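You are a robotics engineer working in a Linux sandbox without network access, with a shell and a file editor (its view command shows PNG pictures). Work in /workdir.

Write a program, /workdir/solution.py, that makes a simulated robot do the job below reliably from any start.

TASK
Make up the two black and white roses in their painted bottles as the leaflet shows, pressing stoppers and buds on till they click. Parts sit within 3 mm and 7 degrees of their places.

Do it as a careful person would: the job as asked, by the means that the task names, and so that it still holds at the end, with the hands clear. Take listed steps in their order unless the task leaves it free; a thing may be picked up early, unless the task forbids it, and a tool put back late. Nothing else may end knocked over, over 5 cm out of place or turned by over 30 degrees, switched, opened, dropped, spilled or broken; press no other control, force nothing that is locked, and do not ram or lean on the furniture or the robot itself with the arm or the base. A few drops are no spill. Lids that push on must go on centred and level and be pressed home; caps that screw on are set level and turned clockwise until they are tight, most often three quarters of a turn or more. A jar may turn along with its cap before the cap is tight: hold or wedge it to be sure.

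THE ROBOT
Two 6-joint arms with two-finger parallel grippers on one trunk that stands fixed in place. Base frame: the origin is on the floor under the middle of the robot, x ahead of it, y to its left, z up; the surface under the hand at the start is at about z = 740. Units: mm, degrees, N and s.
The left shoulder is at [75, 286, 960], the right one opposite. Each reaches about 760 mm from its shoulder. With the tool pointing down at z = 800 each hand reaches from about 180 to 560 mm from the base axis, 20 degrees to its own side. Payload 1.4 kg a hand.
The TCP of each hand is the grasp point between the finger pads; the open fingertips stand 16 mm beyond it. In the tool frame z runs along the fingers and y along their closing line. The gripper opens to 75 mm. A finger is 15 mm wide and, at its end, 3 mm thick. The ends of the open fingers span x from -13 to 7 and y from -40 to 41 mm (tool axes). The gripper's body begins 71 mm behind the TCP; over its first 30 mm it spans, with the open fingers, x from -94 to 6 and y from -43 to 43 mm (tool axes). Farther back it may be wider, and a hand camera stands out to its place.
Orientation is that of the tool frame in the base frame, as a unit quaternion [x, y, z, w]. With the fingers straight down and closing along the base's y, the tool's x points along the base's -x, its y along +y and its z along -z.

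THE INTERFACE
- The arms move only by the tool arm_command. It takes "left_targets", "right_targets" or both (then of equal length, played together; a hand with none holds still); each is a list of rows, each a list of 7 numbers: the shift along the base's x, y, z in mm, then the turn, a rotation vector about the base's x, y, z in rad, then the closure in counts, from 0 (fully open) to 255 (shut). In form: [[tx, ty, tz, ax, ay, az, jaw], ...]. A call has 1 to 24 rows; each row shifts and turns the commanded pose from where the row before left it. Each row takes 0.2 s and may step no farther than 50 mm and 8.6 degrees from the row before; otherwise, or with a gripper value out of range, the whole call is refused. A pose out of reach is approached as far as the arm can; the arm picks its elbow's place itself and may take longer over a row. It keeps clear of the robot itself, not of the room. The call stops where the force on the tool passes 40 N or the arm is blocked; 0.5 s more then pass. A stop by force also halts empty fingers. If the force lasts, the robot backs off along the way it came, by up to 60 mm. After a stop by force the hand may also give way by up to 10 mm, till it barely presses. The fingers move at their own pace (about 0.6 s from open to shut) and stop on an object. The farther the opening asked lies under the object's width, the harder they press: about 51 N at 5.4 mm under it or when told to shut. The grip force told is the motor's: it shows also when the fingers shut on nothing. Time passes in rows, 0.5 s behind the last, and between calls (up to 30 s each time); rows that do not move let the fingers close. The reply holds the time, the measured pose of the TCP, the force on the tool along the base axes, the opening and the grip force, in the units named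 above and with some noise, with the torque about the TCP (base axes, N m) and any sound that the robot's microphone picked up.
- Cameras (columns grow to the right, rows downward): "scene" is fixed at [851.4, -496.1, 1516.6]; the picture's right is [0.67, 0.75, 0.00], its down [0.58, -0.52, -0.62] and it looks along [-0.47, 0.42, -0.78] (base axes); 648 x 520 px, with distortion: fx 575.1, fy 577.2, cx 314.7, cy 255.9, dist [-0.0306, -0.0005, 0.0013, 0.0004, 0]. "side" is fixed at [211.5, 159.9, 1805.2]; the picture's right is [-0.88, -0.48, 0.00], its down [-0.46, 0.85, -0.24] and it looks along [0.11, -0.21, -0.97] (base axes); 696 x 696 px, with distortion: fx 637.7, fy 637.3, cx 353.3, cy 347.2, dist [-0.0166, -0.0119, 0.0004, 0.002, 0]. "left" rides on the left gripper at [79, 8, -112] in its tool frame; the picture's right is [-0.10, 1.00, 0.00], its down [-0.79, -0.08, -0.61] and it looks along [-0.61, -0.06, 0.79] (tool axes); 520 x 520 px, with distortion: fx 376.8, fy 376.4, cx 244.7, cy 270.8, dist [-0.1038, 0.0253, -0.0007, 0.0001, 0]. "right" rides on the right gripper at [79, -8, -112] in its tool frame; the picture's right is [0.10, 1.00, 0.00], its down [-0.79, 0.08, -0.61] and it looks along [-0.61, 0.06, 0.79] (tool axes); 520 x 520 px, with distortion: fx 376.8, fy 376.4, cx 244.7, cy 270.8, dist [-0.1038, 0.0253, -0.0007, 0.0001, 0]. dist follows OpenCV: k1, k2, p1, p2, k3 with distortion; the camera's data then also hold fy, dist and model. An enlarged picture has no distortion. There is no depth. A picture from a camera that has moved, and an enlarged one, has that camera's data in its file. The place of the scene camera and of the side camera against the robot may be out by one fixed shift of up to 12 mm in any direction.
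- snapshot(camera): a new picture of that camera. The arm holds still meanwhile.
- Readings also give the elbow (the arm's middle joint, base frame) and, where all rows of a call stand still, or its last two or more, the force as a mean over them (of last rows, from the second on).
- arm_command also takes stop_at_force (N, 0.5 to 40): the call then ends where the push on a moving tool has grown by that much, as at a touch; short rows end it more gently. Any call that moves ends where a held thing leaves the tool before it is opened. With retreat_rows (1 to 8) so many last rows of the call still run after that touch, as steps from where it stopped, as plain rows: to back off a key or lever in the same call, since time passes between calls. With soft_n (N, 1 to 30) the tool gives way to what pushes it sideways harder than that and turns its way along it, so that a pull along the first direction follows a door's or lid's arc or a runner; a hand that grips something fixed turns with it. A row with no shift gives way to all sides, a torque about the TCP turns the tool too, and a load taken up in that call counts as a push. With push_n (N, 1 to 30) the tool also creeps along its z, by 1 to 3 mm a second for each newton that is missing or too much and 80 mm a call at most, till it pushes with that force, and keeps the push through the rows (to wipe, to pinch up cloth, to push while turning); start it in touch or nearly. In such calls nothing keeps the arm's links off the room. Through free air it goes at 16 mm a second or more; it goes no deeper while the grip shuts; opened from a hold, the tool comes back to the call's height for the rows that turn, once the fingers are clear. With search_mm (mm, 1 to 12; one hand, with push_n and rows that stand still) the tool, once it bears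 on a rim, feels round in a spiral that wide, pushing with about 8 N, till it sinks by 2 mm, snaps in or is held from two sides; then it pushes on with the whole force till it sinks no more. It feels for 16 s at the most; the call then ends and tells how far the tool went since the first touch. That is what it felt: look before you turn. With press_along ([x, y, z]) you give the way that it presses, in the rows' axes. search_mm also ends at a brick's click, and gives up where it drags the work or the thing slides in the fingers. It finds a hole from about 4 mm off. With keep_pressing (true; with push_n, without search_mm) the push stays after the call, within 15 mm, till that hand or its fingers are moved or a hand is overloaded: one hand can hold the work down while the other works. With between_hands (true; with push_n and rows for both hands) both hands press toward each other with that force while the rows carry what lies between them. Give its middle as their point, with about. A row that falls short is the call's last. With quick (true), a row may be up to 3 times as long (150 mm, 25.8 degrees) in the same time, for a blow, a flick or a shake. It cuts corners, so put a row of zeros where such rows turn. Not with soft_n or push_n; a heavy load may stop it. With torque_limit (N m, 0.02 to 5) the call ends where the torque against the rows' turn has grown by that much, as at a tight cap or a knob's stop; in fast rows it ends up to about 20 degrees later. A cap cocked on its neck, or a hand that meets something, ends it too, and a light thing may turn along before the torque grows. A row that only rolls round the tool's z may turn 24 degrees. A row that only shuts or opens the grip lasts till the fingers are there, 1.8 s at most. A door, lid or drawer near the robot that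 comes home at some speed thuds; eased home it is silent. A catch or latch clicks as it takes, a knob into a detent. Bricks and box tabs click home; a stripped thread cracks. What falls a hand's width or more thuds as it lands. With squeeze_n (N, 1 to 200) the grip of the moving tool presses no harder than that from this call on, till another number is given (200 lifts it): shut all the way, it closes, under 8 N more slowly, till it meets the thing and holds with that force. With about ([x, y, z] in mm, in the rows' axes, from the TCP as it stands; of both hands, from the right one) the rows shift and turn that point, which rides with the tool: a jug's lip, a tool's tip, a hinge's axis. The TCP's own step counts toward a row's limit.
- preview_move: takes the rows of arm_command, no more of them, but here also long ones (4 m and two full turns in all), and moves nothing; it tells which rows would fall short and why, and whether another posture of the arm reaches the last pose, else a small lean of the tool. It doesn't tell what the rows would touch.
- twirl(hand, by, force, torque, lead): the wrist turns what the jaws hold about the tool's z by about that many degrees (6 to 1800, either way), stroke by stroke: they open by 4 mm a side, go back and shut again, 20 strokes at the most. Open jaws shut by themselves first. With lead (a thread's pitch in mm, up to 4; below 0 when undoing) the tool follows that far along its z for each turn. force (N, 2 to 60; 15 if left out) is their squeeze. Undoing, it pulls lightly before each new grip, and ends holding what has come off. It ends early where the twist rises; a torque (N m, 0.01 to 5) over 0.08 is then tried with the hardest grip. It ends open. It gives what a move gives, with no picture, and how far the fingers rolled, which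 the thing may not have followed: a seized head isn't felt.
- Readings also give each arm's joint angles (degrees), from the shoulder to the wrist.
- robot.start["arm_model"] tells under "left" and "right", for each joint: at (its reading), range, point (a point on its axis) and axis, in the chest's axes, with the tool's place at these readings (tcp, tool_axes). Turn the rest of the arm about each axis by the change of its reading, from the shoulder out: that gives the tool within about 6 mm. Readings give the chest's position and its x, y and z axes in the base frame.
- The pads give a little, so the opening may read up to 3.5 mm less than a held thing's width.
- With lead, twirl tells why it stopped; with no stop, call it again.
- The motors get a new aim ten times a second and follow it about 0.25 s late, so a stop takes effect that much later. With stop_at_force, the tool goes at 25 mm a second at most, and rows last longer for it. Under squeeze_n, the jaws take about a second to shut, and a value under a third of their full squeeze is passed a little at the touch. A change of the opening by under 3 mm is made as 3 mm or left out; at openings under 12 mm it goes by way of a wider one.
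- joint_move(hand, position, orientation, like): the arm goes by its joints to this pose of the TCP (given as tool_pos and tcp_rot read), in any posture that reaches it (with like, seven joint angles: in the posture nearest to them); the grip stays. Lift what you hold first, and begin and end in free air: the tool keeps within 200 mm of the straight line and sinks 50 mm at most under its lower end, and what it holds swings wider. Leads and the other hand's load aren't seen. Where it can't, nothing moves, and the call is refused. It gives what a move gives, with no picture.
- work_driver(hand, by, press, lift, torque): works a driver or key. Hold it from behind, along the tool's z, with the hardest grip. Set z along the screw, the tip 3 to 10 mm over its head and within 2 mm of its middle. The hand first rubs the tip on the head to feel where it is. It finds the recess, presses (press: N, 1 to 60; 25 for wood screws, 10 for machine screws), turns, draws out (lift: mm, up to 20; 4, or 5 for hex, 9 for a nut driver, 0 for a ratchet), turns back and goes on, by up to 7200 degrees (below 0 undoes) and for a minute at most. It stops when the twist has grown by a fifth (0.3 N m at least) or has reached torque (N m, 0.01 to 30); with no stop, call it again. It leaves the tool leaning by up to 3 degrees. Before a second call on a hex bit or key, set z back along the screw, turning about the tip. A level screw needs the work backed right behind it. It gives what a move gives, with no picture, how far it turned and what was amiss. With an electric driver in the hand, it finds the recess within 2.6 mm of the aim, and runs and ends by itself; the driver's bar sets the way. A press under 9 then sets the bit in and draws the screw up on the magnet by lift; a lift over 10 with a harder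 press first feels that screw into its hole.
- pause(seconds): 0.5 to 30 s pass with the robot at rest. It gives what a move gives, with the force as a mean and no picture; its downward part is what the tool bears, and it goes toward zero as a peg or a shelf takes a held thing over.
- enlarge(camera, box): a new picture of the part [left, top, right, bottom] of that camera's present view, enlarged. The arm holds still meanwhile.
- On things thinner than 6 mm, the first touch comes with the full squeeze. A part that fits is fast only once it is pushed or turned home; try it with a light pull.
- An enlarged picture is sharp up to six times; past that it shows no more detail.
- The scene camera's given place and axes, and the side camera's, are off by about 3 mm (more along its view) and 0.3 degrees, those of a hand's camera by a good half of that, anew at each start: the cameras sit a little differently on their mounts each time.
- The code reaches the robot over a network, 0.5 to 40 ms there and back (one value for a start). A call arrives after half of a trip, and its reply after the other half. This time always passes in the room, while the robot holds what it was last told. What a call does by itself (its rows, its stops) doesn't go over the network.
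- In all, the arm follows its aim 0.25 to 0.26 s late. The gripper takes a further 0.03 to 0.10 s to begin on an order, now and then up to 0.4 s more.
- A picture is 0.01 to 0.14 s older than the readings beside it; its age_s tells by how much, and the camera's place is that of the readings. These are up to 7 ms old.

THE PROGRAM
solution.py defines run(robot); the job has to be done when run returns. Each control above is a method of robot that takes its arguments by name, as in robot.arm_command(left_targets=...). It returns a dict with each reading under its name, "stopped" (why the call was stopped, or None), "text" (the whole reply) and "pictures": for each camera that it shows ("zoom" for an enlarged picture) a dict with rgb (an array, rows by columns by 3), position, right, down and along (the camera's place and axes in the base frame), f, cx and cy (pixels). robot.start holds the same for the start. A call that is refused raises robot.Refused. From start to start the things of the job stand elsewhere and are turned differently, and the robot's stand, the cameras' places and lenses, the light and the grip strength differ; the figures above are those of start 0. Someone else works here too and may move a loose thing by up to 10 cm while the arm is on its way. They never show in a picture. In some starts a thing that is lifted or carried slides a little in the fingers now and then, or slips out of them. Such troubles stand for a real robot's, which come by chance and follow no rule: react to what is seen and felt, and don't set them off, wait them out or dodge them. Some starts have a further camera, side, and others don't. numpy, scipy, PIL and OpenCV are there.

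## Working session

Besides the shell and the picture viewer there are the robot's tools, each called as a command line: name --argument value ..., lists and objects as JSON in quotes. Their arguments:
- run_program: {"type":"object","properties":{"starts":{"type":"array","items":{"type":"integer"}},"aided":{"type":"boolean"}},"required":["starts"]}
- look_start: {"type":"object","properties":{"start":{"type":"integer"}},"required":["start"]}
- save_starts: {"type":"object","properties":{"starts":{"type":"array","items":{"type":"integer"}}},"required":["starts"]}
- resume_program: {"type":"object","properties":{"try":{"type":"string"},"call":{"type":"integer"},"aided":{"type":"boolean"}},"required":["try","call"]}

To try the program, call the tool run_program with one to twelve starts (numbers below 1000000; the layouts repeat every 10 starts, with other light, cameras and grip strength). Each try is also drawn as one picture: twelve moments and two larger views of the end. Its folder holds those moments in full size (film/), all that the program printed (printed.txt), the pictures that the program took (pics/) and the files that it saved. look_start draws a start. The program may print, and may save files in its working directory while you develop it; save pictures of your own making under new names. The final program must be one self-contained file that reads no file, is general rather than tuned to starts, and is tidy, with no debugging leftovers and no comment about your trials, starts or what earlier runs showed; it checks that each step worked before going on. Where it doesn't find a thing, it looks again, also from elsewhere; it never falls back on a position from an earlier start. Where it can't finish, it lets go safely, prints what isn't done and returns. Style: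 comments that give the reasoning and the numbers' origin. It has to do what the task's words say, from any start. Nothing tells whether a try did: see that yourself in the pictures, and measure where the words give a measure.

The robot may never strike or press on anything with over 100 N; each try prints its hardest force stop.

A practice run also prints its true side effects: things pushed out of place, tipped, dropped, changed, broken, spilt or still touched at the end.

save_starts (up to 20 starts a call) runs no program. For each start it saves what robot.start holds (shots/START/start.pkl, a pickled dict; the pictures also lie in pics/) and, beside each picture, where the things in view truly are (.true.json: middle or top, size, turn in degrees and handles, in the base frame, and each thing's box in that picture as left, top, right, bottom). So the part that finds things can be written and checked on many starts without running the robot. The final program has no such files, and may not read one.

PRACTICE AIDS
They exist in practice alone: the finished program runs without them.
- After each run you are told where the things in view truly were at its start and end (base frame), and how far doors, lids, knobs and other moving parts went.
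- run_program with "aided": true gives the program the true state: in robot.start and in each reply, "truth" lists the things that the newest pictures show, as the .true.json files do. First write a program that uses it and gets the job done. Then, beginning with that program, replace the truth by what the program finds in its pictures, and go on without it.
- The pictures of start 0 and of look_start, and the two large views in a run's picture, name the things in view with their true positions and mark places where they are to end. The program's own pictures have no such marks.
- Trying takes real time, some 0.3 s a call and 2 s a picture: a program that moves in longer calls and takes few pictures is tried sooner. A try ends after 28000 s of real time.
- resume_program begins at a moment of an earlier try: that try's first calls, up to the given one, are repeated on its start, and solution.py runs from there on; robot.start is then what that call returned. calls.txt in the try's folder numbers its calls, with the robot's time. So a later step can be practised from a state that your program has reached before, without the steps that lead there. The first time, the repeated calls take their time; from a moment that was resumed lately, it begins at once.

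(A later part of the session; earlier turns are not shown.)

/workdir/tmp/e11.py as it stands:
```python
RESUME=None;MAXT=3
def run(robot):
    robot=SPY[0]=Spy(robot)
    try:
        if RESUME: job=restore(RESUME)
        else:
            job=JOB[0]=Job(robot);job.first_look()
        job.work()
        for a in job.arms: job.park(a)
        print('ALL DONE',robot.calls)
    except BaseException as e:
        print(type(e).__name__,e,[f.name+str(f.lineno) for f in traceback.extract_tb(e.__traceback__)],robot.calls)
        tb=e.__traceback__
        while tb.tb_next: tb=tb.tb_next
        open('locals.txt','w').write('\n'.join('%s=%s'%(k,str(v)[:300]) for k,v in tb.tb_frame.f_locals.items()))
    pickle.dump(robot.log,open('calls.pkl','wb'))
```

```bash
cd /workdir && wc -l src/*.py tmp/spy.py tmp/e11.py && cat build.sh
```

```text
   200 src/a_geom.py
   109 src/b_arm.py
   218 src/c_move.py
   113 src/d_solid.py
   104 src/e_plan.py
   143 src/f_calib.py
   185 src/g_fit.py
   163 src/h_kit.py
    51 src/i_survey.py
    65 src/j_bench.py
   207 src/k_find.py
    37 src/kin0.py
   167 src/l_grip.py
   391 src/m_work.py
    72 tmp/spy.py
    16 tmp/e11.py
  2241 total
#!/bin/bash
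# usage: build.sh [experiment file]  -> solution.py ; always also writes tmp/lib.py for offline work
cd /workdir
cat src/[a-p]_*.py > tmp/lib.py
if [ -n "$1" ]; then cat tmp/lib.py "$@" > solution.py; else cp tmp/lib.py solution.py; fi
python3 -m py_compile solution.py
```

```bash
cd /workdir && cat src/m_work.py
```

```text
# --------------------------------------------------------------------------------------
# The work: looking, taking a part, putting it in its place and checking it there.
# --------------------------------------------------------------------------------------

POISE = 2.5         # mm over its hole or the stem's tip at which a part is finally lined up


class Job:
    def __init__(self, robot):
        self.arms = [Arm(robot, "left"), Arm(robot, "right")]
        self.bench = Bench()
        self.rng = np.random.default_rng(0)
        self.plan = None

    # ---- moving about ----

    def other(self, arm):
        return self.arms[arm is self.arms[0]]

    def space(self, arm, others_way=()):
        other, solids = self.other(arm), self.bench.solids() + [LOW_GROUND]
        if other.held:
            solids += [hull.at(other.tool @ other.held.grip) for hull in other.held.kind.hulls]
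        load = carry(arm.held.grip, arm.held.kind.skin) if arm.held else None
        return Space(arm, solids, other, load=load, others_way=others_way)

    def move(self, arm, q, rest=4):
        for margin in (14, 25, 25):
            if arm.go(self.space(arm).path(q, margin), rest):
                return
        raise Trouble("the %s arm is stopped on its way" % arm.name)

    def park(self, arm):
        if np.abs(arm.q - PARKED).max() > 4:
            self.move(arm, PARKED, 0)

    def back_off(self, arm):
        """Draw an empty hand back along its fingers, or raise a full one, till it is in free air."""
        way = Z if arm.held else -arm.tool[:3, 2]
        poses = shifted(arm.tool, np.outer(np.arange(0, 130, 10), way))
        gaps = self.space(arm).gaps(arm.errors.joints(poses))
        steps = np.argmax(np.minimum(gaps, 10))
        if steps:
            arm.glide(poses[steps], 3)

    # ---- looking ----

    def look(self, arm, point=None, width=None):
        view = arm.look(point, width)
        view.screens += self.other(arm).solids()
        return view

    def watch(self, arm, points, rate, ignore=(), others_way=()):
        """Take a hand to where its camera sees the points. rate gives a cost to each direction
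        from which it might look."""
        middle, other = points.mean(0), self.other(arm)
        q, cameras = arm.vantages(np.tile(middle, (8000, 1)), (180, 380), self.rng)
        space = self.space(arm, others_way)
        valid = space.within_limits(q)
        q, eyes = q[valid], cameras[valid, :3, 3]
        costs = rate(unit(eyes - middle)) + 0.07 * norm(eyes - middle) + 0.04 * np.abs(q - arm.q).max(1)
        order = np.argsort(costs)[:1200]
        order = order[space.gaps(q[order]) > 16][:40]
        screens = self.bench.solids(ignore) + other.solids()
        centres, radii = Space(other, []).spheres(other.q)
        for i in order:
            hidden = np.any([solid.hides(eyes[i], points, 1.0) for solid in screens if solid.distance(middle) > 1], 0)
            offsets = centres[radii > 13] - eyes[i]
            in_line = norm(np.cross(offsets, unit(middle - eyes[i]))) < radii[radii > 13]
            costs[i] += 80 * hidden.mean() + 80 * (in_line & (norm(offsets) < norm(middle - eyes[i]))).any()
        for i in sorted(order, key=costs.__getitem__)[:4]:
            try:
                return self.move(arm, q[i])
            except Trouble:
                continue
        raise Trouble("the %s hand finds no place to look from" % arm.name)

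    def first_look(self):
        """Survey the bench, calibrate both arms on it and find everything."""
        bench = self.bench
        # The base is rich in features that both hands can see, and it is where exactness counts.
        views = survey(self.arms, UNSEEN, 19, bench.base.last_seen, self.rng)
        points = adjust(self.arms, views, feature_tracks(views))
        balance_colours(self.arms, views)
        for view in views:
            view.doubt = 0.4
        find_base(bench.base, views)
        bench.board, bench.leaflet = bench.base.T, find_leaflet(points)
        find_parts(bench, views, bench.parts)
        note("survey", views=views, points=points)

    def search(self, part):
        """Survey the bench anew, from other places, for a part that is not where it was."""
        bench = self.bench
        views = survey(self.arms, bench.solids() + UNSEEN[:1], 15, part.last_seen, self.rng)
        before = bench.base.T
        find_base(bench.base, views)
        for other in bench.parts:
            if other.done:
                other.T = bench.base.T @ inv(before) @ other.T
        find_parts(bench, views, [other for other in bench.parts if not other.done])
        note("survey", views=views, missing=str([str(p) for p in bench.parts if p.T is None]))
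        # Of two like parts, one is as good as the other.
        for other in bench.parts:
            if part.T is None and str(other) == str(part) and not other.done:
                part.T, other.T = other.T, None
        if part.T is None:
            raise Trouble("the %s is not in sight" % part)

    def lost(self, part):
        part.last_seen, part.T = part.middle, None
        return Trouble("the %s is not where it should be" % part)

    def inspect(self, part):
        """Look at a loose part closely, from several sides."""
        arm = self.arms[int(part.middle[1] < 0)]
        self.park(self.other(arm))
        ways = [[-0.6, 1, 1.3], [-0.6, -1, 1.3]]
        if part.kind is BUD:
            # Only its ends, a hole and a spiral, tell clearly which way it lies.
            ways = [Z, part.T[:3, 2] + 0.6 * Z, 0.6 * Z - part.T[:3, 2]]
        views = []
        for way in ways:
            self.watch(arm, carry(part.T, part.kind.skin[:8]), lambda sights: 0.8 * angle(sights, way), [part])
            views.append(self.look(arm, part.middle, 2 * part.shape.radius + 30))
        ends = [np.eye(4), BUD.end_over_end] if part.kind is BUD else [np.eye(4)]
        tries = [Part(part.kind, part.colour, part.T @ end) for end in ends]
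        for guess in tries:
            fit_part(guess, views, self.bench.screens([part]), 2.5)
        best = max(tries, key=lambda guess: guess.support)
        note("inspect", best, *views, support=[guess.support for guess in tries], moved=best.middle - part.middle, tilt=angle(best.T[:3, 2], Z))
        if best.support < FOUND:
            raise self.lost(part)
        part.T = best.T

    # ---- taking ----

    def approach(self, arm, part, grasp, opening):
        """Bring the fingers to a pose on the part, looking once more on the way."""
        self.park(self.other(arm))
        arm.set_gap(opening, 0)
        ways = arm.errors.joints(backed(part.T @ grasp, np.arange(45, 140, 10)[:, None]))
        self.move(arm, ways[np.argmax(np.minimum(self.space(arm).gaps(ways), 10))])
        before = part.T
        view = self.look(arm, part.middle, 2 * part.shape.radius + 25)
        fit([part], [view], [loose([2, 2, 0.7], 2, 4)], self.bench.screens([part]), reach=5)
        note("approach", part, view, support=part.support, seen=part.seen, moved=step_to(before, part.T))
        if part.support < 0.8 * FOUND and part.seen[0] > 0.15:
            part.T = before
            raise self.lost(part)
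        arm.glide(backed(part.T @ grasp, 2), 2)
        arm.settle(part.T @ grasp, 10 * Z, 1.0, tries=10)
        note("at grasp", miss=step_to(arm.tool, part.T @ grasp))

    def take(self, part, plan):
        arm, width = plan.arm, plan.hold.width
        self.approach(arm, part, plan.grasp, plan.opening)
        arm.set_gap(0, 8, squeeze_n=part.kind.squeeze)
        note("shut", gap=arm.gap, grip=arm.grip)
        if not width - 5 < arm.gap < width + 3:
            arm.set_gap(plan.opening)
            raise Trouble("the fingers did not close on the %s" % part)
        arm.held, arm.held_gap, part.grip = part, arm.gap, inv(arm.tool) @ part.T
        part.grip[1, 3] -= carry(part.grip, np.mean(plan.hold.heights) * Z)[1]      # the fingers centre it
        miss = step_to(self.mouth_pose(part), part.T)
        arm.glide(shifted(arm.tool, (HOVER - miss[2] if norm(miss[:2]) < 8 else LIFT) * Z))

    def grip_spread(self, arm, scale):
        """Between flat pads a part can slide, and swing about the closing line, more than anything else."""
        axes = block_diag(*[arm.tool[:3, :3]] * 2)
        return axes @ np.diag((scale * np.array([2.5, 1, 2.5, 3, 6, 3])) ** 2) @ axes.T

    def check_grip(self, arm):
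        """See how the part lies in the fingers. False if it cannot be made out."""
        part, tool = arm.held, arm.tool
        part.T = tool @ part.grip
        view = self.look(arm, part.middle, 2 * part.shape.radius + 30)
        view.doubt = 0.3
        tries = []
        for slide, swung in [(0, 0), *itertools.product((0, 8), (20, -20, 40, -40)), (8, 0), (16, 0)]:
            slid = pose(about(Y, swung), (TIP - 5) * Z - slide * tool[2, :3]) @ pose(p=(5 - TIP) * Z)
            tries.append(Body(part.shape, tool @ slid @ part.grip, part.tint))
            fit(tries[-1:], [view], [self.grip_spread(arm, 1)], reach=6)
            if tries[0].support > 0.5:
                break
        best = max(tries, key=lambda body: body.support + 0.08 * (body is tries[0]))
        moved = step_to(part.grip, inv(tool) @ best.T)
        if best.support > 0.8 * FOUND:
            part.T, part.grip = best.T, inv(tool) @ best.T
        note("grip", part, view, support=[tries[0].support, best.support], seen=best.seen, moved=moved, gap=arm.gap)
        return best.support > 0.8 * FOUND

    def let_go(self, arm):
        part, arm.held = arm.held, None
        part.T, part.grip = arm.tool @ part.grip, None
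        arm.set_gap(arm.gap + LET_GO + 1, 4)
        arm.glide(backed(arm.tool, 45))

    def set_aside(self, arm, plan, height=0.0):
        part = arm.held
        goal = shifted(plan.goal @ inv(part.grip), height * Z)
        self.park(self.other(arm))
        self.move(arm, arm.errors.joints(shifted(goal, LIFT * Z)), 0)
        arm.glide(shifted(goal, 1 * Z), 2)
        arm.settle(goal, part.grip[:3, 3], (3, 3, 1), tries=6)
        self.let_go(arm)
        part.T = plan.goal

    # ---- putting in place ----

    def mouth_pose(self, part):
        """The pose nearest to its present one in which the part's foot is just at its hole's mouth."""
        place = self.bench.place_of(part)
        R = swing(part.T[:3, 2], place[:3, 2]) @ part.T[:3, :3]
        if part.kind.period == 180:
            R = place[:3, :3] @ about(Z, 0 if R[:, 0] @ place[:3, 0] > 0 else 180)
        return pose(R, carry(place, self.bench.travel(part) * Z))

    def host_spread(self, host):
        return loose(1.5, 0.15, 0.4) if host.kind is BASE else loose([2, 2, 1], 0.8, 0.01)

    def measure(self, arm, part, first):
        """Find a held part and its host against each other, in both hands' pictures. Returns how
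        far the part is from the mouth."""
        part.T, host = arm.tool @ part.grip, part.host
        mouth = self.mouth_pose(part)[:3, 3]
        top = carry(part.T, min(part.kind.length, 45) * Z)
        width = max(norm(top - mouth) + 26, np.ptp(part.shape.vertices[:, :2]) + 16)
        views = [self.look(looker, (top + mouth) / 2 - 7 * Z, width) for looker in (arm, self.other(arm))]
        # The onlooker stands still, so its view is the fixed one.
        views[0].doubt, views[1].doubt = 1.2, 0.1
        before = part.T, host.T
        fit([part, host], views, [self.grip_spread(arm, 1 if first else 0.5), self.host_spread(host)],
            self.bench.screens([host]), reach=6, starts=30)
        note("measure", part, *views, support=[*part.supports, *host.supports], seen=[*part.seen, *host.seen],
             moved=step_to(before[0], part.T), host=step_to(before[1], host.T), off=step_to(self.mouth_pose(part), part.T))
        for thing in (part, host):
            if thing.support < FOUND:
                part.T, host.T = before
                raise Trouble("the %s is not where it should be" % thing)
        part.grip = inv(arm.tool) @ part.T
        return step_to(self.mouth_pose(part), part.T)

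    def bring(self, arm, part, plan):
        """Carry the part over its place, with the other hand looking on from the side."""
        place = plan.goal @ inv(part.grip)
        self.park(self.other(arm))
        self.move(arm, arm.errors.joints(shifted(place, (self.bench.travel(part) + HOVER) * Z)))
        part.T = arm.tool @ part.grip
        mouth = self.mouth_pose(part)[:3, 3]
        own = unit((carry(arm.tool @ arm.errors.mount, 0 * Z) - mouth) * [1, 1, 0])
        slope = 35 if part.host.kind is BASE else 15

        def rate(ways):
            return 60 * (unit(ways * [1, 1, 0]) @ own) ** 2 + 0.4 * np.abs(90 - angle(ways, Z) - slope)

        points = mouth + np.outer([1.5, 8, HOVER, HOVER + 6], Z)
        self.watch(self.other(arm), points, rate, [part.host], arm.line_to(place, spacing=35))

    def enter(self, arm, part):
        """Line the part up just over the mouth and dip it in. True if it went in."""
        within, turned_within = (0.25, (1, 1, 0.4)) if part.kind is PLATE else (0.6, (1.3, 1.3, 2.0))
        for attempt in range(6):
            miss = self.measure(arm, part, attempt == 0)
            mouth = self.mouth_pose(part)
            # The shoulder joint alone makes the dip, for then no other joint can stick or jump.
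            down = arm.errors.chain.jacobian(arm.q + arm.errors.bend(arm.q, 0), mouth[:3, 3])[:3, 1]
            slack = 1.5 + 0.2 * attempt
            if miss[2] < POISE + 2 and norm(miss[:3] - down * miss[2] / down[2]) < slack * within \
                    and (np.abs(miss[3:]) < slack * np.array(turned_within)).all():
                break
            goal = shifted(mouth, POISE * down / down[2]) @ inv(part.grip)
            if norm(step_to(arm.tool, goal)[:3]) > 8:
                arm.glide(shifted(goal, 2 * Z), 1)
            ok = arm.settle(goal, part.grip[:3, 3], (within, within, 1.0), turned_within, down)
            arm.play([], 2)
            note("settled", ok=ok, miss=step_to(arm.tool @ part.grip, goal @ part.grip))
        else:
            return False
        dip = np.eye(6)[1] * (miss[2] + 7) / -down[2]
        arm.play([arm.centred() + share * dip + np.eye(6)[1] * arm.lags(arm.q).mean(0) for share in np.linspace(0, 1, 5)], 3)
        note("dipped", force=arm.force, off=step_to(mouth, arm.tool @ part.grip))
        miss = self.measure(arm, part, False)
        return miss[2] < -2.5 and norm(miss[:2]) < 2.5

    def put_in(self, arm, part, plan):
        self.bring(arm, part, plan)
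        for _ in range(4):
            if self.enter(arm, part):
                break
            arm.glide(shifted(self.mouth_pose(part), 9 * Z) @ inv(part.grip))
        else:
            raise Trouble("the %s would not go in" % part)
        seat = shifted(self.mouth_pose(part), -self.bench.travel(part) * part.host.T[:3, 2])
        goal = shifted(seat, plan.drop * Z) @ inv(part.grip)
        if norm(step_to(arm.tool, goal)[:3]) > 2:
            arm.glide(goal, spacing=5)
        note("down", force=arm.force, off=step_to(seat, arm.tool @ part.grip), click=arm.clicked)
        self.let_go(arm)
        part.T = seat

    def check(self, arm, part):
        """See from two sides that the part sits in its place."""
        other, host = self.other(arm), part.host
        own = unit((carry(arm.tool @ arm.errors.mount, 0 * Z) - part.middle) * [1, 1, 0])
        self.watch(other, carry(part.T, part.kind.skin[:10]), lambda ways: 40 * (unit(ways * [1, 1, 0]) @ own) ** 2
                   + 0.4 * np.abs(angle(ways, Z) - 60), [part, host])
        views = [self.look(looker, part.middle, 2 * part.shape.radius + 40) for looker in (arm, other)]
        before = host.T
        fit([part, host], views, [loose([1.5, 1.5, 3], 3, 6), self.host_spread(host)], self.bench.screens([part, host]), reach=6, starts=30)
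        miss = step_to(self.mouth_pose(part), part.T) + np.r_[self.bench.travel(part) * host.T[:3, 2], 0, 0, 0]
        note("check", part, *views, support=[*part.supports, *host.supports], seen=[*part.seen, *host.seen], off=miss, host=step_to(before, host.T), tilt=angle(part.T[:3, 2], Z))
        if host.support < FOUND:
            host.T = before
        if part.support < 0.8 * FOUND:
            raise self.lost(part)
        if norm(miss[:2]) > 3 or miss[2] > (8 if part.kind in (STEM, BUD) else 3.5) or norm(miss[3:]) > 6:
            raise Trouble("the %s does not sit right" % part)

    def press(self, part):
        """Press a stopper home by its stem, or a bud with the fingertips on its top. The fingers
        lean so that the wrist's axes pass through the line of the force."""
        pinch, count = part.kind is STEM, 3000
        spot, tip = ((CAP_TOP + 14) * Z, TIP * Z) if pinch else ((BUD.length + 2.5) * Z, [4, 0, TIP])
        R = about(Z, self.rng.uniform(0, 360, count)) @ about(Y, self.rng.uniform(-15, -9, count)) @ FLIP
        grasps, opening, options = pose(R, spot - R @ tip), 20 * pinch, []
        planner = Planner(self.bench, self.arms, part, self.rng)
        for arm in self.arms:
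            costs = planner.strain(arm, part.T @ grasps) + planner.strain(arm, backed(part.T @ grasps, 45))
            rows = np.argsort(costs)[:min(np.isfinite(costs).sum(), 300)]
            _, points, axes = arm.errors.chain.frames(arm.errors.chain.inverse(part.T @ grasps[rows]))
            levers = np.abs(np.cross(axes, carry(part.T, spot) - points)[..., 2])
            totals = costs[rows] + levers @ [0, 0.03, 0, 0.5, 0.5, 0.5] + planner.access(arm, part.T @ grasps[rows], opening)
            options += [(total, arm, row) for total, row in zip(totals, rows) if total < np.inf]
        if not options:
            raise Trouble("no hand reaches the %s to press it" % part)
        cost, arm, row = min(options, key=lambda option: option[0])
        note("press plan", arm=arm.name, cost=cost, q=arm.errors.joints(part.T @ grasps[row]))
        self.approach(arm, part, grasps[row], opening)
        if pinch:
            arm.set_gap(0, 5, squeeze_n=200)
        clicked = arm.push_down(carry(part.T, spot), 36)
        arm.set_gap(opening)
        arm.glide(backed(arm.tool, 45))
        self.check(arm, part)
        return clicked

    # ---- the whole of one part ----

    def advance(self, part):
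        """Take the part one stage further; it is done when it sits in its place."""
        arm = next((arm for arm in self.arms if arm.held), None)
        fresh = arm is None
        if fresh:
            if part.T is None:
                self.search(part)
            self.inspect(part)
            self.plan = Planner(self.bench, self.arms, part, self.rng).plan()
            arm = self.plan.arm
            note("plan", part, arm=arm.name, pitch=np.degrees(np.arctan2(self.plan.grasp[2, 0], -self.plan.grasp[2, 2])), width=self.plan.hold.width, opening=self.plan.opening, drop=self.plan.drop, cost=self.plan.cost, goal=self.plan.goal[:3, 3], tilt=angle(self.plan.goal[:3, 2], Z))
            self.take(part, self.plan)
        known = self.check_grip(arm)
        slid = step_to(inv(self.plan.grasp), part.grip)
        if not (fresh and known and norm(slid[:3]) < 4 and norm(slid[3:]) < 8):
            self.plan = Planner(self.bench, self.arms, part, self.rng).onward(arm, self.plan.hold, known and fresh)
            note("replan", drop=self.plan.drop, cost=self.plan.cost, goal=self.plan.goal[:3, 3], slid=slid)
        if self.plan.drop is None:
            return self.set_aside(arm, self.plan, 0 if known else 8)
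        self.put_in(arm, part, self.plan)
        self.check(arm, part)
        if part.kind in (STEM, BUD) and not any(self.press(part) for _ in range(3)):
            raise Trouble("the %s would not click" % part)
        part.done = True

    def work(self):
        for part in self.bench.parts:
            for _ in range(9):
                if part.done:
                    break
                note("attempt", part)
                try:
                    self.advance(part)
                except Trouble as trouble:
                    print("trouble:", trouble)
                    note("TROUBLE", what=str(trouble))
                    for arm in self.arms:
                        self.back_off(arm)
            if not part.done:
                raise Trouble("the %s could not be put in its place" % part)
```

```bash
cd /workdir && cat src/c_move.py; cat tmp/spy.py tmp/e11.py
```

```text
class Arm:
    """One arm: what it was told, what it reads, and where it truly is."""

    # A joint comes to rest this far behind its command (degrees), going down and going up, with
    # the hand 400 mm out; the shoulder's friction grows with each 100 mm more.
    LAG = np.array([[0.30, 1.30, 0.85, 0.60, 0.60, 0.55], [0.40, 0.95, 0.60, 0.55, 0.62, 0.58]])
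    LAG_GROWTH = np.outer([0.3, 0.18], np.eye(6)[1])
    # Degrees that each motor's loop gives to one N m (80 and 10 N m per radian), and that its gear adds.
    GIVE, FLEX = np.array([0.72] * 3 + [5.7] * 3), np.array([0.1] * 3 + [0.85] * 3)
    SLIP = np.array([0.15, 0.2, 0.4, 0.15, 0.06, 0.1])      # the scatter of one small step, degrees

    def __init__(self, robot, name):
        self.robot, self.name = robot, name
        self.side = 1 if name == "left" else -1
        self.ideal = Chain(self.side)
        model = robot.start["arm_model"][name]
        self.limits = np.array(model["range"], float)[REAL_JOINTS]
        self.q = np.array(model["at"], float)[REAL_JOINTS]
        self.told, self.slack, self.jaw = self.q.copy(), np.zeros(6), 0
        self.held, self.held_gap, self.clicked = None, 0.0, False
        self.balance = np.ones(3)       # gains that take the colour cast out of its camera's pictures
        self.lens = robot.start["pictures"][name]
        self.given_mount = inv(self.ideal.forward(self.q)) @ camera_pose(self.lens)
        self.errors = Errors(self.side, self.given_mount)
        self.read(robot.start)

    def read(self, reply):
        """Take in a reply. Joints come in tenths of a degree; the tool's pose refines them."""
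        coarse = np.array(reply[self.name + "_joint angles"], float)[REAL_JOINTS]
        tool = pose(Rotation.from_quat(reply[self.name + "_tcp_rot"]).as_matrix(), reply[self.name + "_tool_pos"])
        noise = np.array([0.1] * 3 + [0.04] * 3 + [0.03] * 6)
        rows = np.vstack([self.ideal.jacobian(coarse), np.eye(6)]) / noise[:, None]
        misfit = np.r_[step_to(self.ideal.forward(coarse), tool), np.zeros(6)] / noise
        q = coarse + np.linalg.lstsq(rows, misfit, rcond=None)[0]
        self.slack = np.clip(self.slack + (q - self.q) / np.maximum(self.errors.play, 0.02), -1, 1)
        self.q = q
        self.gap = reply[self.name + "_finger_gap"]
        self.grip = reply[self.name + "_finger_force"]
        self.force = np.array(reply[self.name + "_contact_force"], float)

    @property
    def tool(self):
        return self.errors.tool(self.q, self.slack)

    def play(self, path, rest=0, pace=1.0, **options):
        """Command the joints along a path, then stand still for so many rows. False if cut short."""
        joints = [self.told]
        for q in path:
            ends = self.ideal.forward(np.linspace(joints[-1], q, 9))
            steps = step_to(ends[:-1], ends[1:])
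            # A row may step 50 mm and 8.6 degrees; stay well under both.
            count = len(steps) * max(norm(steps[:, :3]).max() / 42, norm(steps[:, 3:]).max() / 7.5) / pace
            joints.extend(np.linspace(joints[-1], q, max(1, int(np.ceil(count))) + 1)[1:])
        joints = np.array(joints + [joints[-1]] * rest)
        poses = self.ideal.forward(joints)
        steps = step_to(poses[:-1], poses[1:])
        rows = [[*map(float, s[:3]), *map(float, np.radians(s[3:])), int(self.jaw)] for s in steps]
        self.clicked = False
        for first in range(0, len(rows), 24):
            reply = self.robot.arm_command(**{self.name + "_targets": rows[first:first + 24]}, **options)
            self.read(reply)
            self.told = joints[min(first + 24, len(rows))]
            self.clicked |= "click" in reply["text"]
            cut_short = reply["stopped"] or "out of reach" in reply["text"]
            if cut_short:
                note("cut short", why=str(reply["stopped"]), force=self.force)
                self.take_up()
            if self.held and self.gap < self.held_gap - 4:
                raise Trouble("the %s slipped out of the fingers" % self.lose())
            if cut_short:
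                return False
        return True

    def lose(self):
        part, self.held = self.held, None
        part.last_seen, part.T, part.grip = self.tool[:3, 3], None, None
        return part

    def take_up(self):
        """A call that ends early leaves the command somewhere unknown. Set it to where the arm is."""
        self.told = self.centred()
        T = self.ideal.forward(self.told)
        try:
            self.read(self.robot.joint_move(hand=self.name, position=T[:3, 3].tolist(),
                                            orientation=Rotation.from_matrix(T[:3, :3]).as_quat().tolist(),
                                            like=np.insert(self.told, 2, 0).tolist()))
        except self.robot.Refused:
            pass

    def set_gap(self, gap, rest=4, **options):
        self.jaw = int(round(255 * (1 - np.clip(gap, 0, OPEN) / OPEN)))
        self.play([], rest, **options)

    def lags(self, q):
        out = norm(self.ideal.forward(q)[..., :2, 3] - self.ideal.base[:2, 3])
        return self.LAG + self.LAG_GROWTH * (out[..., None, None] - 400) / 100

    def centred(self):
        """The command that leaves every joint in the middle of its friction band."""
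        down, up = self.lags(self.q)
        return self.q + (up - down) / 2

    def go(self, path, rest=4, **options):
        """Run along the waypoints, each commanded far enough ahead, and come to rest at the last."""
        path = np.array(path)
        ways, lags = np.clip(np.diff(path, axis=0, prepend=[self.q]) / 0.1, -1, 1), self.lags(path)
        leads = ways * np.where(ways > 0, lags[:, 1], lags[:, 0])
        return self.play([self.q + leads[0], *(path + leads)], rest, **options)

    def line_to(self, goal, start=None, spacing=8.0):
        """The postures along the straight line of the tool to the goal."""
        start = self.tool if start is None else start
        step = step_to(start, goal)
        count = int(max(norm(step[:3]) / spacing, norm(step[3:]) / 3)) + 1
        poses = nudged(start, np.linspace(0, 1, count + 1)[1:, None] * step)
        rough = self.errors.joints(poses)
        return self.errors.joints(poses, np.sign(np.nan_to_num(rough[-1] - self.q)))

    def glide(self, goal, rest=3, spacing=8.0, **options):
        """Move the tool straight to the goal, at most so many mm a row."""
        path = self.line_to(goal, spacing=spacing)
        if np.isnan(path).any():
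            raise Trouble("the %s arm cannot reach that far" % self.name)
        return self.go(path, rest, **options)

    def settle(self, goal, point, within, turned_within=(2.5, 2.5, 2.5), way_on=Z, tries=14):
        """Work the tool toward the goal till a point on it is within so many mm along x, y and z.

        The joints stick and slip, so small steps are made by short pulses of the command, and the
        friction that each joint meets here is learnt on the way. The wrist steps most finely and
        makes up for the rest. A miss along way_on counts as a miss in height only.
        """
        scale = np.diag(1 / np.r_[np.ones(3) * within, turned_within])
        scale[:2, 2] = -scale[:2, :2] @ way_on[:2] / way_on[2]
        middle, band = self.centred(), np.tile(self.lags(self.q).mean(0), (2, 1))
        choices = np.array(list(itertools.product((0, 1), repeat=6)))[1:]
        luck = np.random.default_rng(0).normal(size=(100, 1, 6))
        for _ in range(tries):
            tool, start = self.tool, self.q
            miss = scale @ np.r_[carry(goal, point) - carry(tool, point), step_to(tool, goal)[3:]]
            if max(norm(miss[:2]), np.abs(miss[2:]).max()) < 1:
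                return True
            # Among all sets of joints, move the one that is likeliest to end within the bounds.
            weight = np.array([1, 1, 1, 1.6, 1.6, 1.6])
            effect = self.errors.chain.jacobian(start + self.errors.bend(start, 0), carry(tool, point))
            effect, miss = scale @ effect * weight[:, None], miss * weight
            steps = np.linalg.pinv(effect * choices[:, None]) @ miss * choices
            made = steps + luck * (self.SLIP + 0.1 * np.abs(steps)) * choices
            left = miss - made @ effect.T
            want = steps[np.argmax((1 / (1 + norm(left[..., :2]) ** 6 + (left[..., 2:] ** 6).sum(-1))).mean(0))]
            way = np.sign(want)
            sides = (way > 0).astype(int), np.arange(6)
            middle = np.where(way, self.centred(), middle)
            push = want + way * band[sides]
            # The motors' lag passes on little more than half of a pulse that lasts one row.
            short = np.abs(want) < 0.35
            rows = [middle + np.where(short, 0, push * share) for share in (0.6, 1)] if not short.all() else []
            self.play(rows + [middle + np.where(short, 1.8 * push, push), middle + want], 1)
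            band[sides] += 0.7 * np.clip((want - (self.q - start)) * way, -0.2, np.where(short, 0.2, 0.5))
            middle = np.where(way, self.centred(), middle)
        return False

    def push_down(self, point, most):
        """Bear straight down on a point, harder and harder up to so many N, till something clicks.

        A lower command alone would also shove sideways, the wrist being so much softer than the
        arm. So each joint is commanded ahead by what it gives under its share of the force, and
        the wrist steers against any drift that remains.
        """
        start, rest = self.q, self.centred()
        effect = self.errors.chain.jacobian(start + self.errors.bend(start, 0), point)[:3]
        torque, steer, clicked = np.degrees(-effect[2]) / 1000, np.zeros(6), False
        for force in np.arange(2, most + 1, 2.0):
            whole = self.play([rest + steer + force * torque * (self.GIVE + self.FLEX)], 1)
            drift = effect @ (self.q - start - force * torque * self.FLEX)
            note("push", force=force, felt=self.force, drift=drift, steer=steer[3:5], click=self.clicked)
            if clicked or not whole or norm(drift[:2]) > 9:
                break
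            clicked = self.clicked          # one more step follows a click, to be sure it is home
            steer[3:5] -= 0.7 * np.linalg.solve(effect[:2, 3:5], drift[:2])
        clicked |= self.clicked
        self.play(np.linspace(self.told, rest, 6)[1:], 1)
        return clicked

    def solids(self):
        tool = self.tool
        return [solid.at(tool) for solid in finger_solids(self.gap) + HAND_SOLIDS]

    def vantages(self, targets, distances, rng):
        """Random postures that put each target into the upper part of the camera's picture, clear
        of the fingers. Returns them (NaN if out of reach) and the camera's poses."""
        count, mount = len(targets), self.errors.mount
        along = unit(rng.normal(size=(count, 3)))
        along[:, 2] = -np.abs(along[:, 2])
        in_camera = np.c_[rng.uniform(-0.3, 0.3, count), rng.uniform(-0.48, -0.22, count), np.ones(count)]
        R = turn(along * rng.uniform(-180, 180, (count, 1))) @ swing(in_camera @ mount[:3, :3].T, along)
        eyes = targets - along * rng.uniform(*distances, (count, 1))
        T = pose(R, eyes - R @ mount[:3, 3])
        return self.errors.joints(T), T @ mount

    def look(self, point=None, width=None):
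        """A picture from the hand's camera: all of it, or so many mm wide round a point."""
        T = self.tool @ self.errors.mount
        if point is None:
            picture = self.robot.snapshot(camera=self.name)["pictures"][self.name]
        else:
            lens, seen = self.lens, carry(inv(T), point)
            flat = seen[:2] / seen[2]
            middle = lens["f"] * flat * (1 + lens["dist"][0] * flat @ flat) + [lens["cx"], lens["cy"]]
            size = np.array(lens["rgb"].shape[1::-1])
            # Past six times an enlargement shows no more detail.
            half = int(np.clip(lens["f"] * width / seen[2] / 2, size.min() / 12, size.min() / 2 - 2))
            middle = np.clip(middle, half, size - half - 1).astype(int)
            corners = [int(c) for c in (*(middle - half), *(middle + half))]
            picture = self.robot.enlarge(camera=self.name, box=corners)["pictures"]["zoom"]
        return View(picture, T, self)



import pickle,time
class Spy:
    def __init__(s,robot):
        s.r=robot;s.start=robot.start;s.Refused=robot.Refused;s.calls=0;s.truth={};s.log=[];s.clock=0
        s.note(robot.start)
    def note(s,rep):
        for t in rep.get('truth') or []: s.truth[(t['name'],tuple(t.get('centre',())))]=t
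        s.latest=rep.get('truth') or getattr(s,'latest',[]);s.clock=rep.get('clock',s.clock)
    def __getattr__(s,n):
        f=getattr(s.r,n)
        def g(**k):
            rep=f(**k);s.calls+=1;s.note(rep);s.log.append((n,k,{a:b for a,b in rep.items() if a!='pictures'}));return rep
        return g
def vd(v): return dict(rgb=v.rgb,K=v.K,T=v.T,arm=v.arm.name,q=v.q,slack=v.slack,screens=[s.corners for s in v.screens])
def dump(arms,views,name,**kw):
    pickle.dump(dict(start={k:v for k,v in arms[0].robot.start.items()},views=[vd(v) for v in views],**kw),open(name,'wb'))
import io,os,sys,traceback,copy
NOTES=[];SPY=[None];SHOTS=[0]
def overlay(view,bodies,others):
    im=(255*(view.rgb/255.)**.7).astype(np.uint8).copy()
    for b,c in zip(bodies,((255,0,0),(0,255,255))):
        if b is None or b.T is None: continue
        P,_=b.outline(view,[o for o in others if o is not b and o is not None and o.T is not None],260)
        for x,y in view.project(P+getattr(view,'slips',{}).get(id(b.shape),0))[0]: cv2.circle(im,(int(x*16),int(y*16)),10,c,-1,16,4)
    return im
TR=[0]
def note(tag,*things,**kw):
    if tag=='slip':
        things[1].__dict__.setdefault('slips',{})[id(things[0].shape)]=things[2];return
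    if tag=='survey':
        vs=kw.pop('views');P=kw.pop('points',None)
        if SPY[0]:
            job=JOB[0];dump(job.arms,vs,'survey.pkl' if P is not None else 'survey%d.pkl'%SPY[0].calls,errs=[a.errors.values for a in job.arms],P=P,truth=list(SPY[0].truth.values()))
    if tag=='lump' and SPY[0]: return
    if tag=='attempt' and SPY[0]: checkpoint(JOB[0])
    if tag=='TROUBLE':
        TR[0]+=1
        if TR[0]>globals().get('MAXT',99): open('log.txt','a').write('%d TROUBLE %s\n'%(SPY[0].calls,kw));raise KeyboardInterrupt('too many troubles')
    views=[v for v in things if isinstance(v,View)];parts=[p for p in things if isinstance(p,Part)]
    s=SPY[0];line='%4d %6.1f %s %s '%(s.calls if s else 0,s.clock if s else 0,tag,' '.join(map(str,parts)))
    for k,v in kw.items():
        line+='%s=%s '%(k,v if isinstance(v,(str,bool,np.bool_)) or v is None else str(np.round(np.asarray(v,float),2 if k in('support','seen') else 1).tolist()).replace(' ',''))
    if views and s:
        os.makedirs('ov',exist_ok=True);SHOTS[0]+=1;line+='#%d'%SHOTS[0]
        b=[parts[0],parts[0].host if tag in('measure','check') else None] if parts else []
        ims=[cv2.resize(overlay(v,b,b),(520,520)) for v in views]
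        cv2.imwrite('ov/%03d.jpg'%SHOTS[0],np.hstack(ims)[...,::-1])
        job=JOB[0]
        pickle.dump(dict(tag=tag,views=[vd(v) for v in views],part=job.bench.parts.index(parts[0]) if parts and parts[0] in job.bench.parts else None,
            T=[p.T for p in [job.bench.base]+job.bench.parts],tools=[a.tool for a in job.arms]),open('ov/%03d.pkl'%SHOTS[0],'wb'))
    if s: open('log.txt','a').write(line+'\n')
    else: print(line)
JOB=[None]
class Pk(pickle.Pickler):
    def persistent_id(s,o):
        if isinstance(o,Spy) or type(o).__name__=="Fake": return 'robot'
        if isinstance(o,type) and globals().get(o.__name__) is o: return 'G'+o.__name__
        if isinstance(o,(Kind,Shape)):
            for n,v in globals().items():
                if v is o: return 'G'+n
                if isinstance(v,Kind) and v.shape is o: return 'S'+n
        if isinstance(o,View): return 'none'
class Up(pickle.Unpickler):
    def persistent_load(s,p): return SPY[0] if p=='robot' else None if p=='none' else globals()[p[1:]] if p[0]=='G' else globals()[p[1:]].shape
def checkpoint(job):
    os.makedirs('ck',exist_ok=True);Pk(open('ck/%d.pkl'%SPY[0].calls,'wb')).dump((job,SPY[0].calls))
def restore(path):
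    job,calls=Up(open(path,'rb')).load();JOB[0]=job
    if SPY[0]: SPY[0].calls=calls
    return job
RESUME=None;MAXT=3
def run(robot):
    robot=SPY[0]=Spy(robot)
    try:
        if RESUME: job=restore(RESUME)
        else:
            job=JOB[0]=Job(robot);job.first_look()
        job.work()
        for a in job.arms: job.park(a)
        print('ALL DONE',robot.calls)
    except BaseException as e:
        print(type(e).__name__,e,[f.name+str(f.lineno) for f in traceback.extract_tb(e.__traceback__)],robot.calls)
        tb=e.__traceback__
        while tb.tb_next: tb=tb.tb_next
        open('locals.txt','w').write('\n'.join('%s=%s'%(k,str(v)[:300]) for k,v in tb.tb_frame.f_locals.items()))
    pickle.dump(robot.log,open('calls.pkl','wb'))
```

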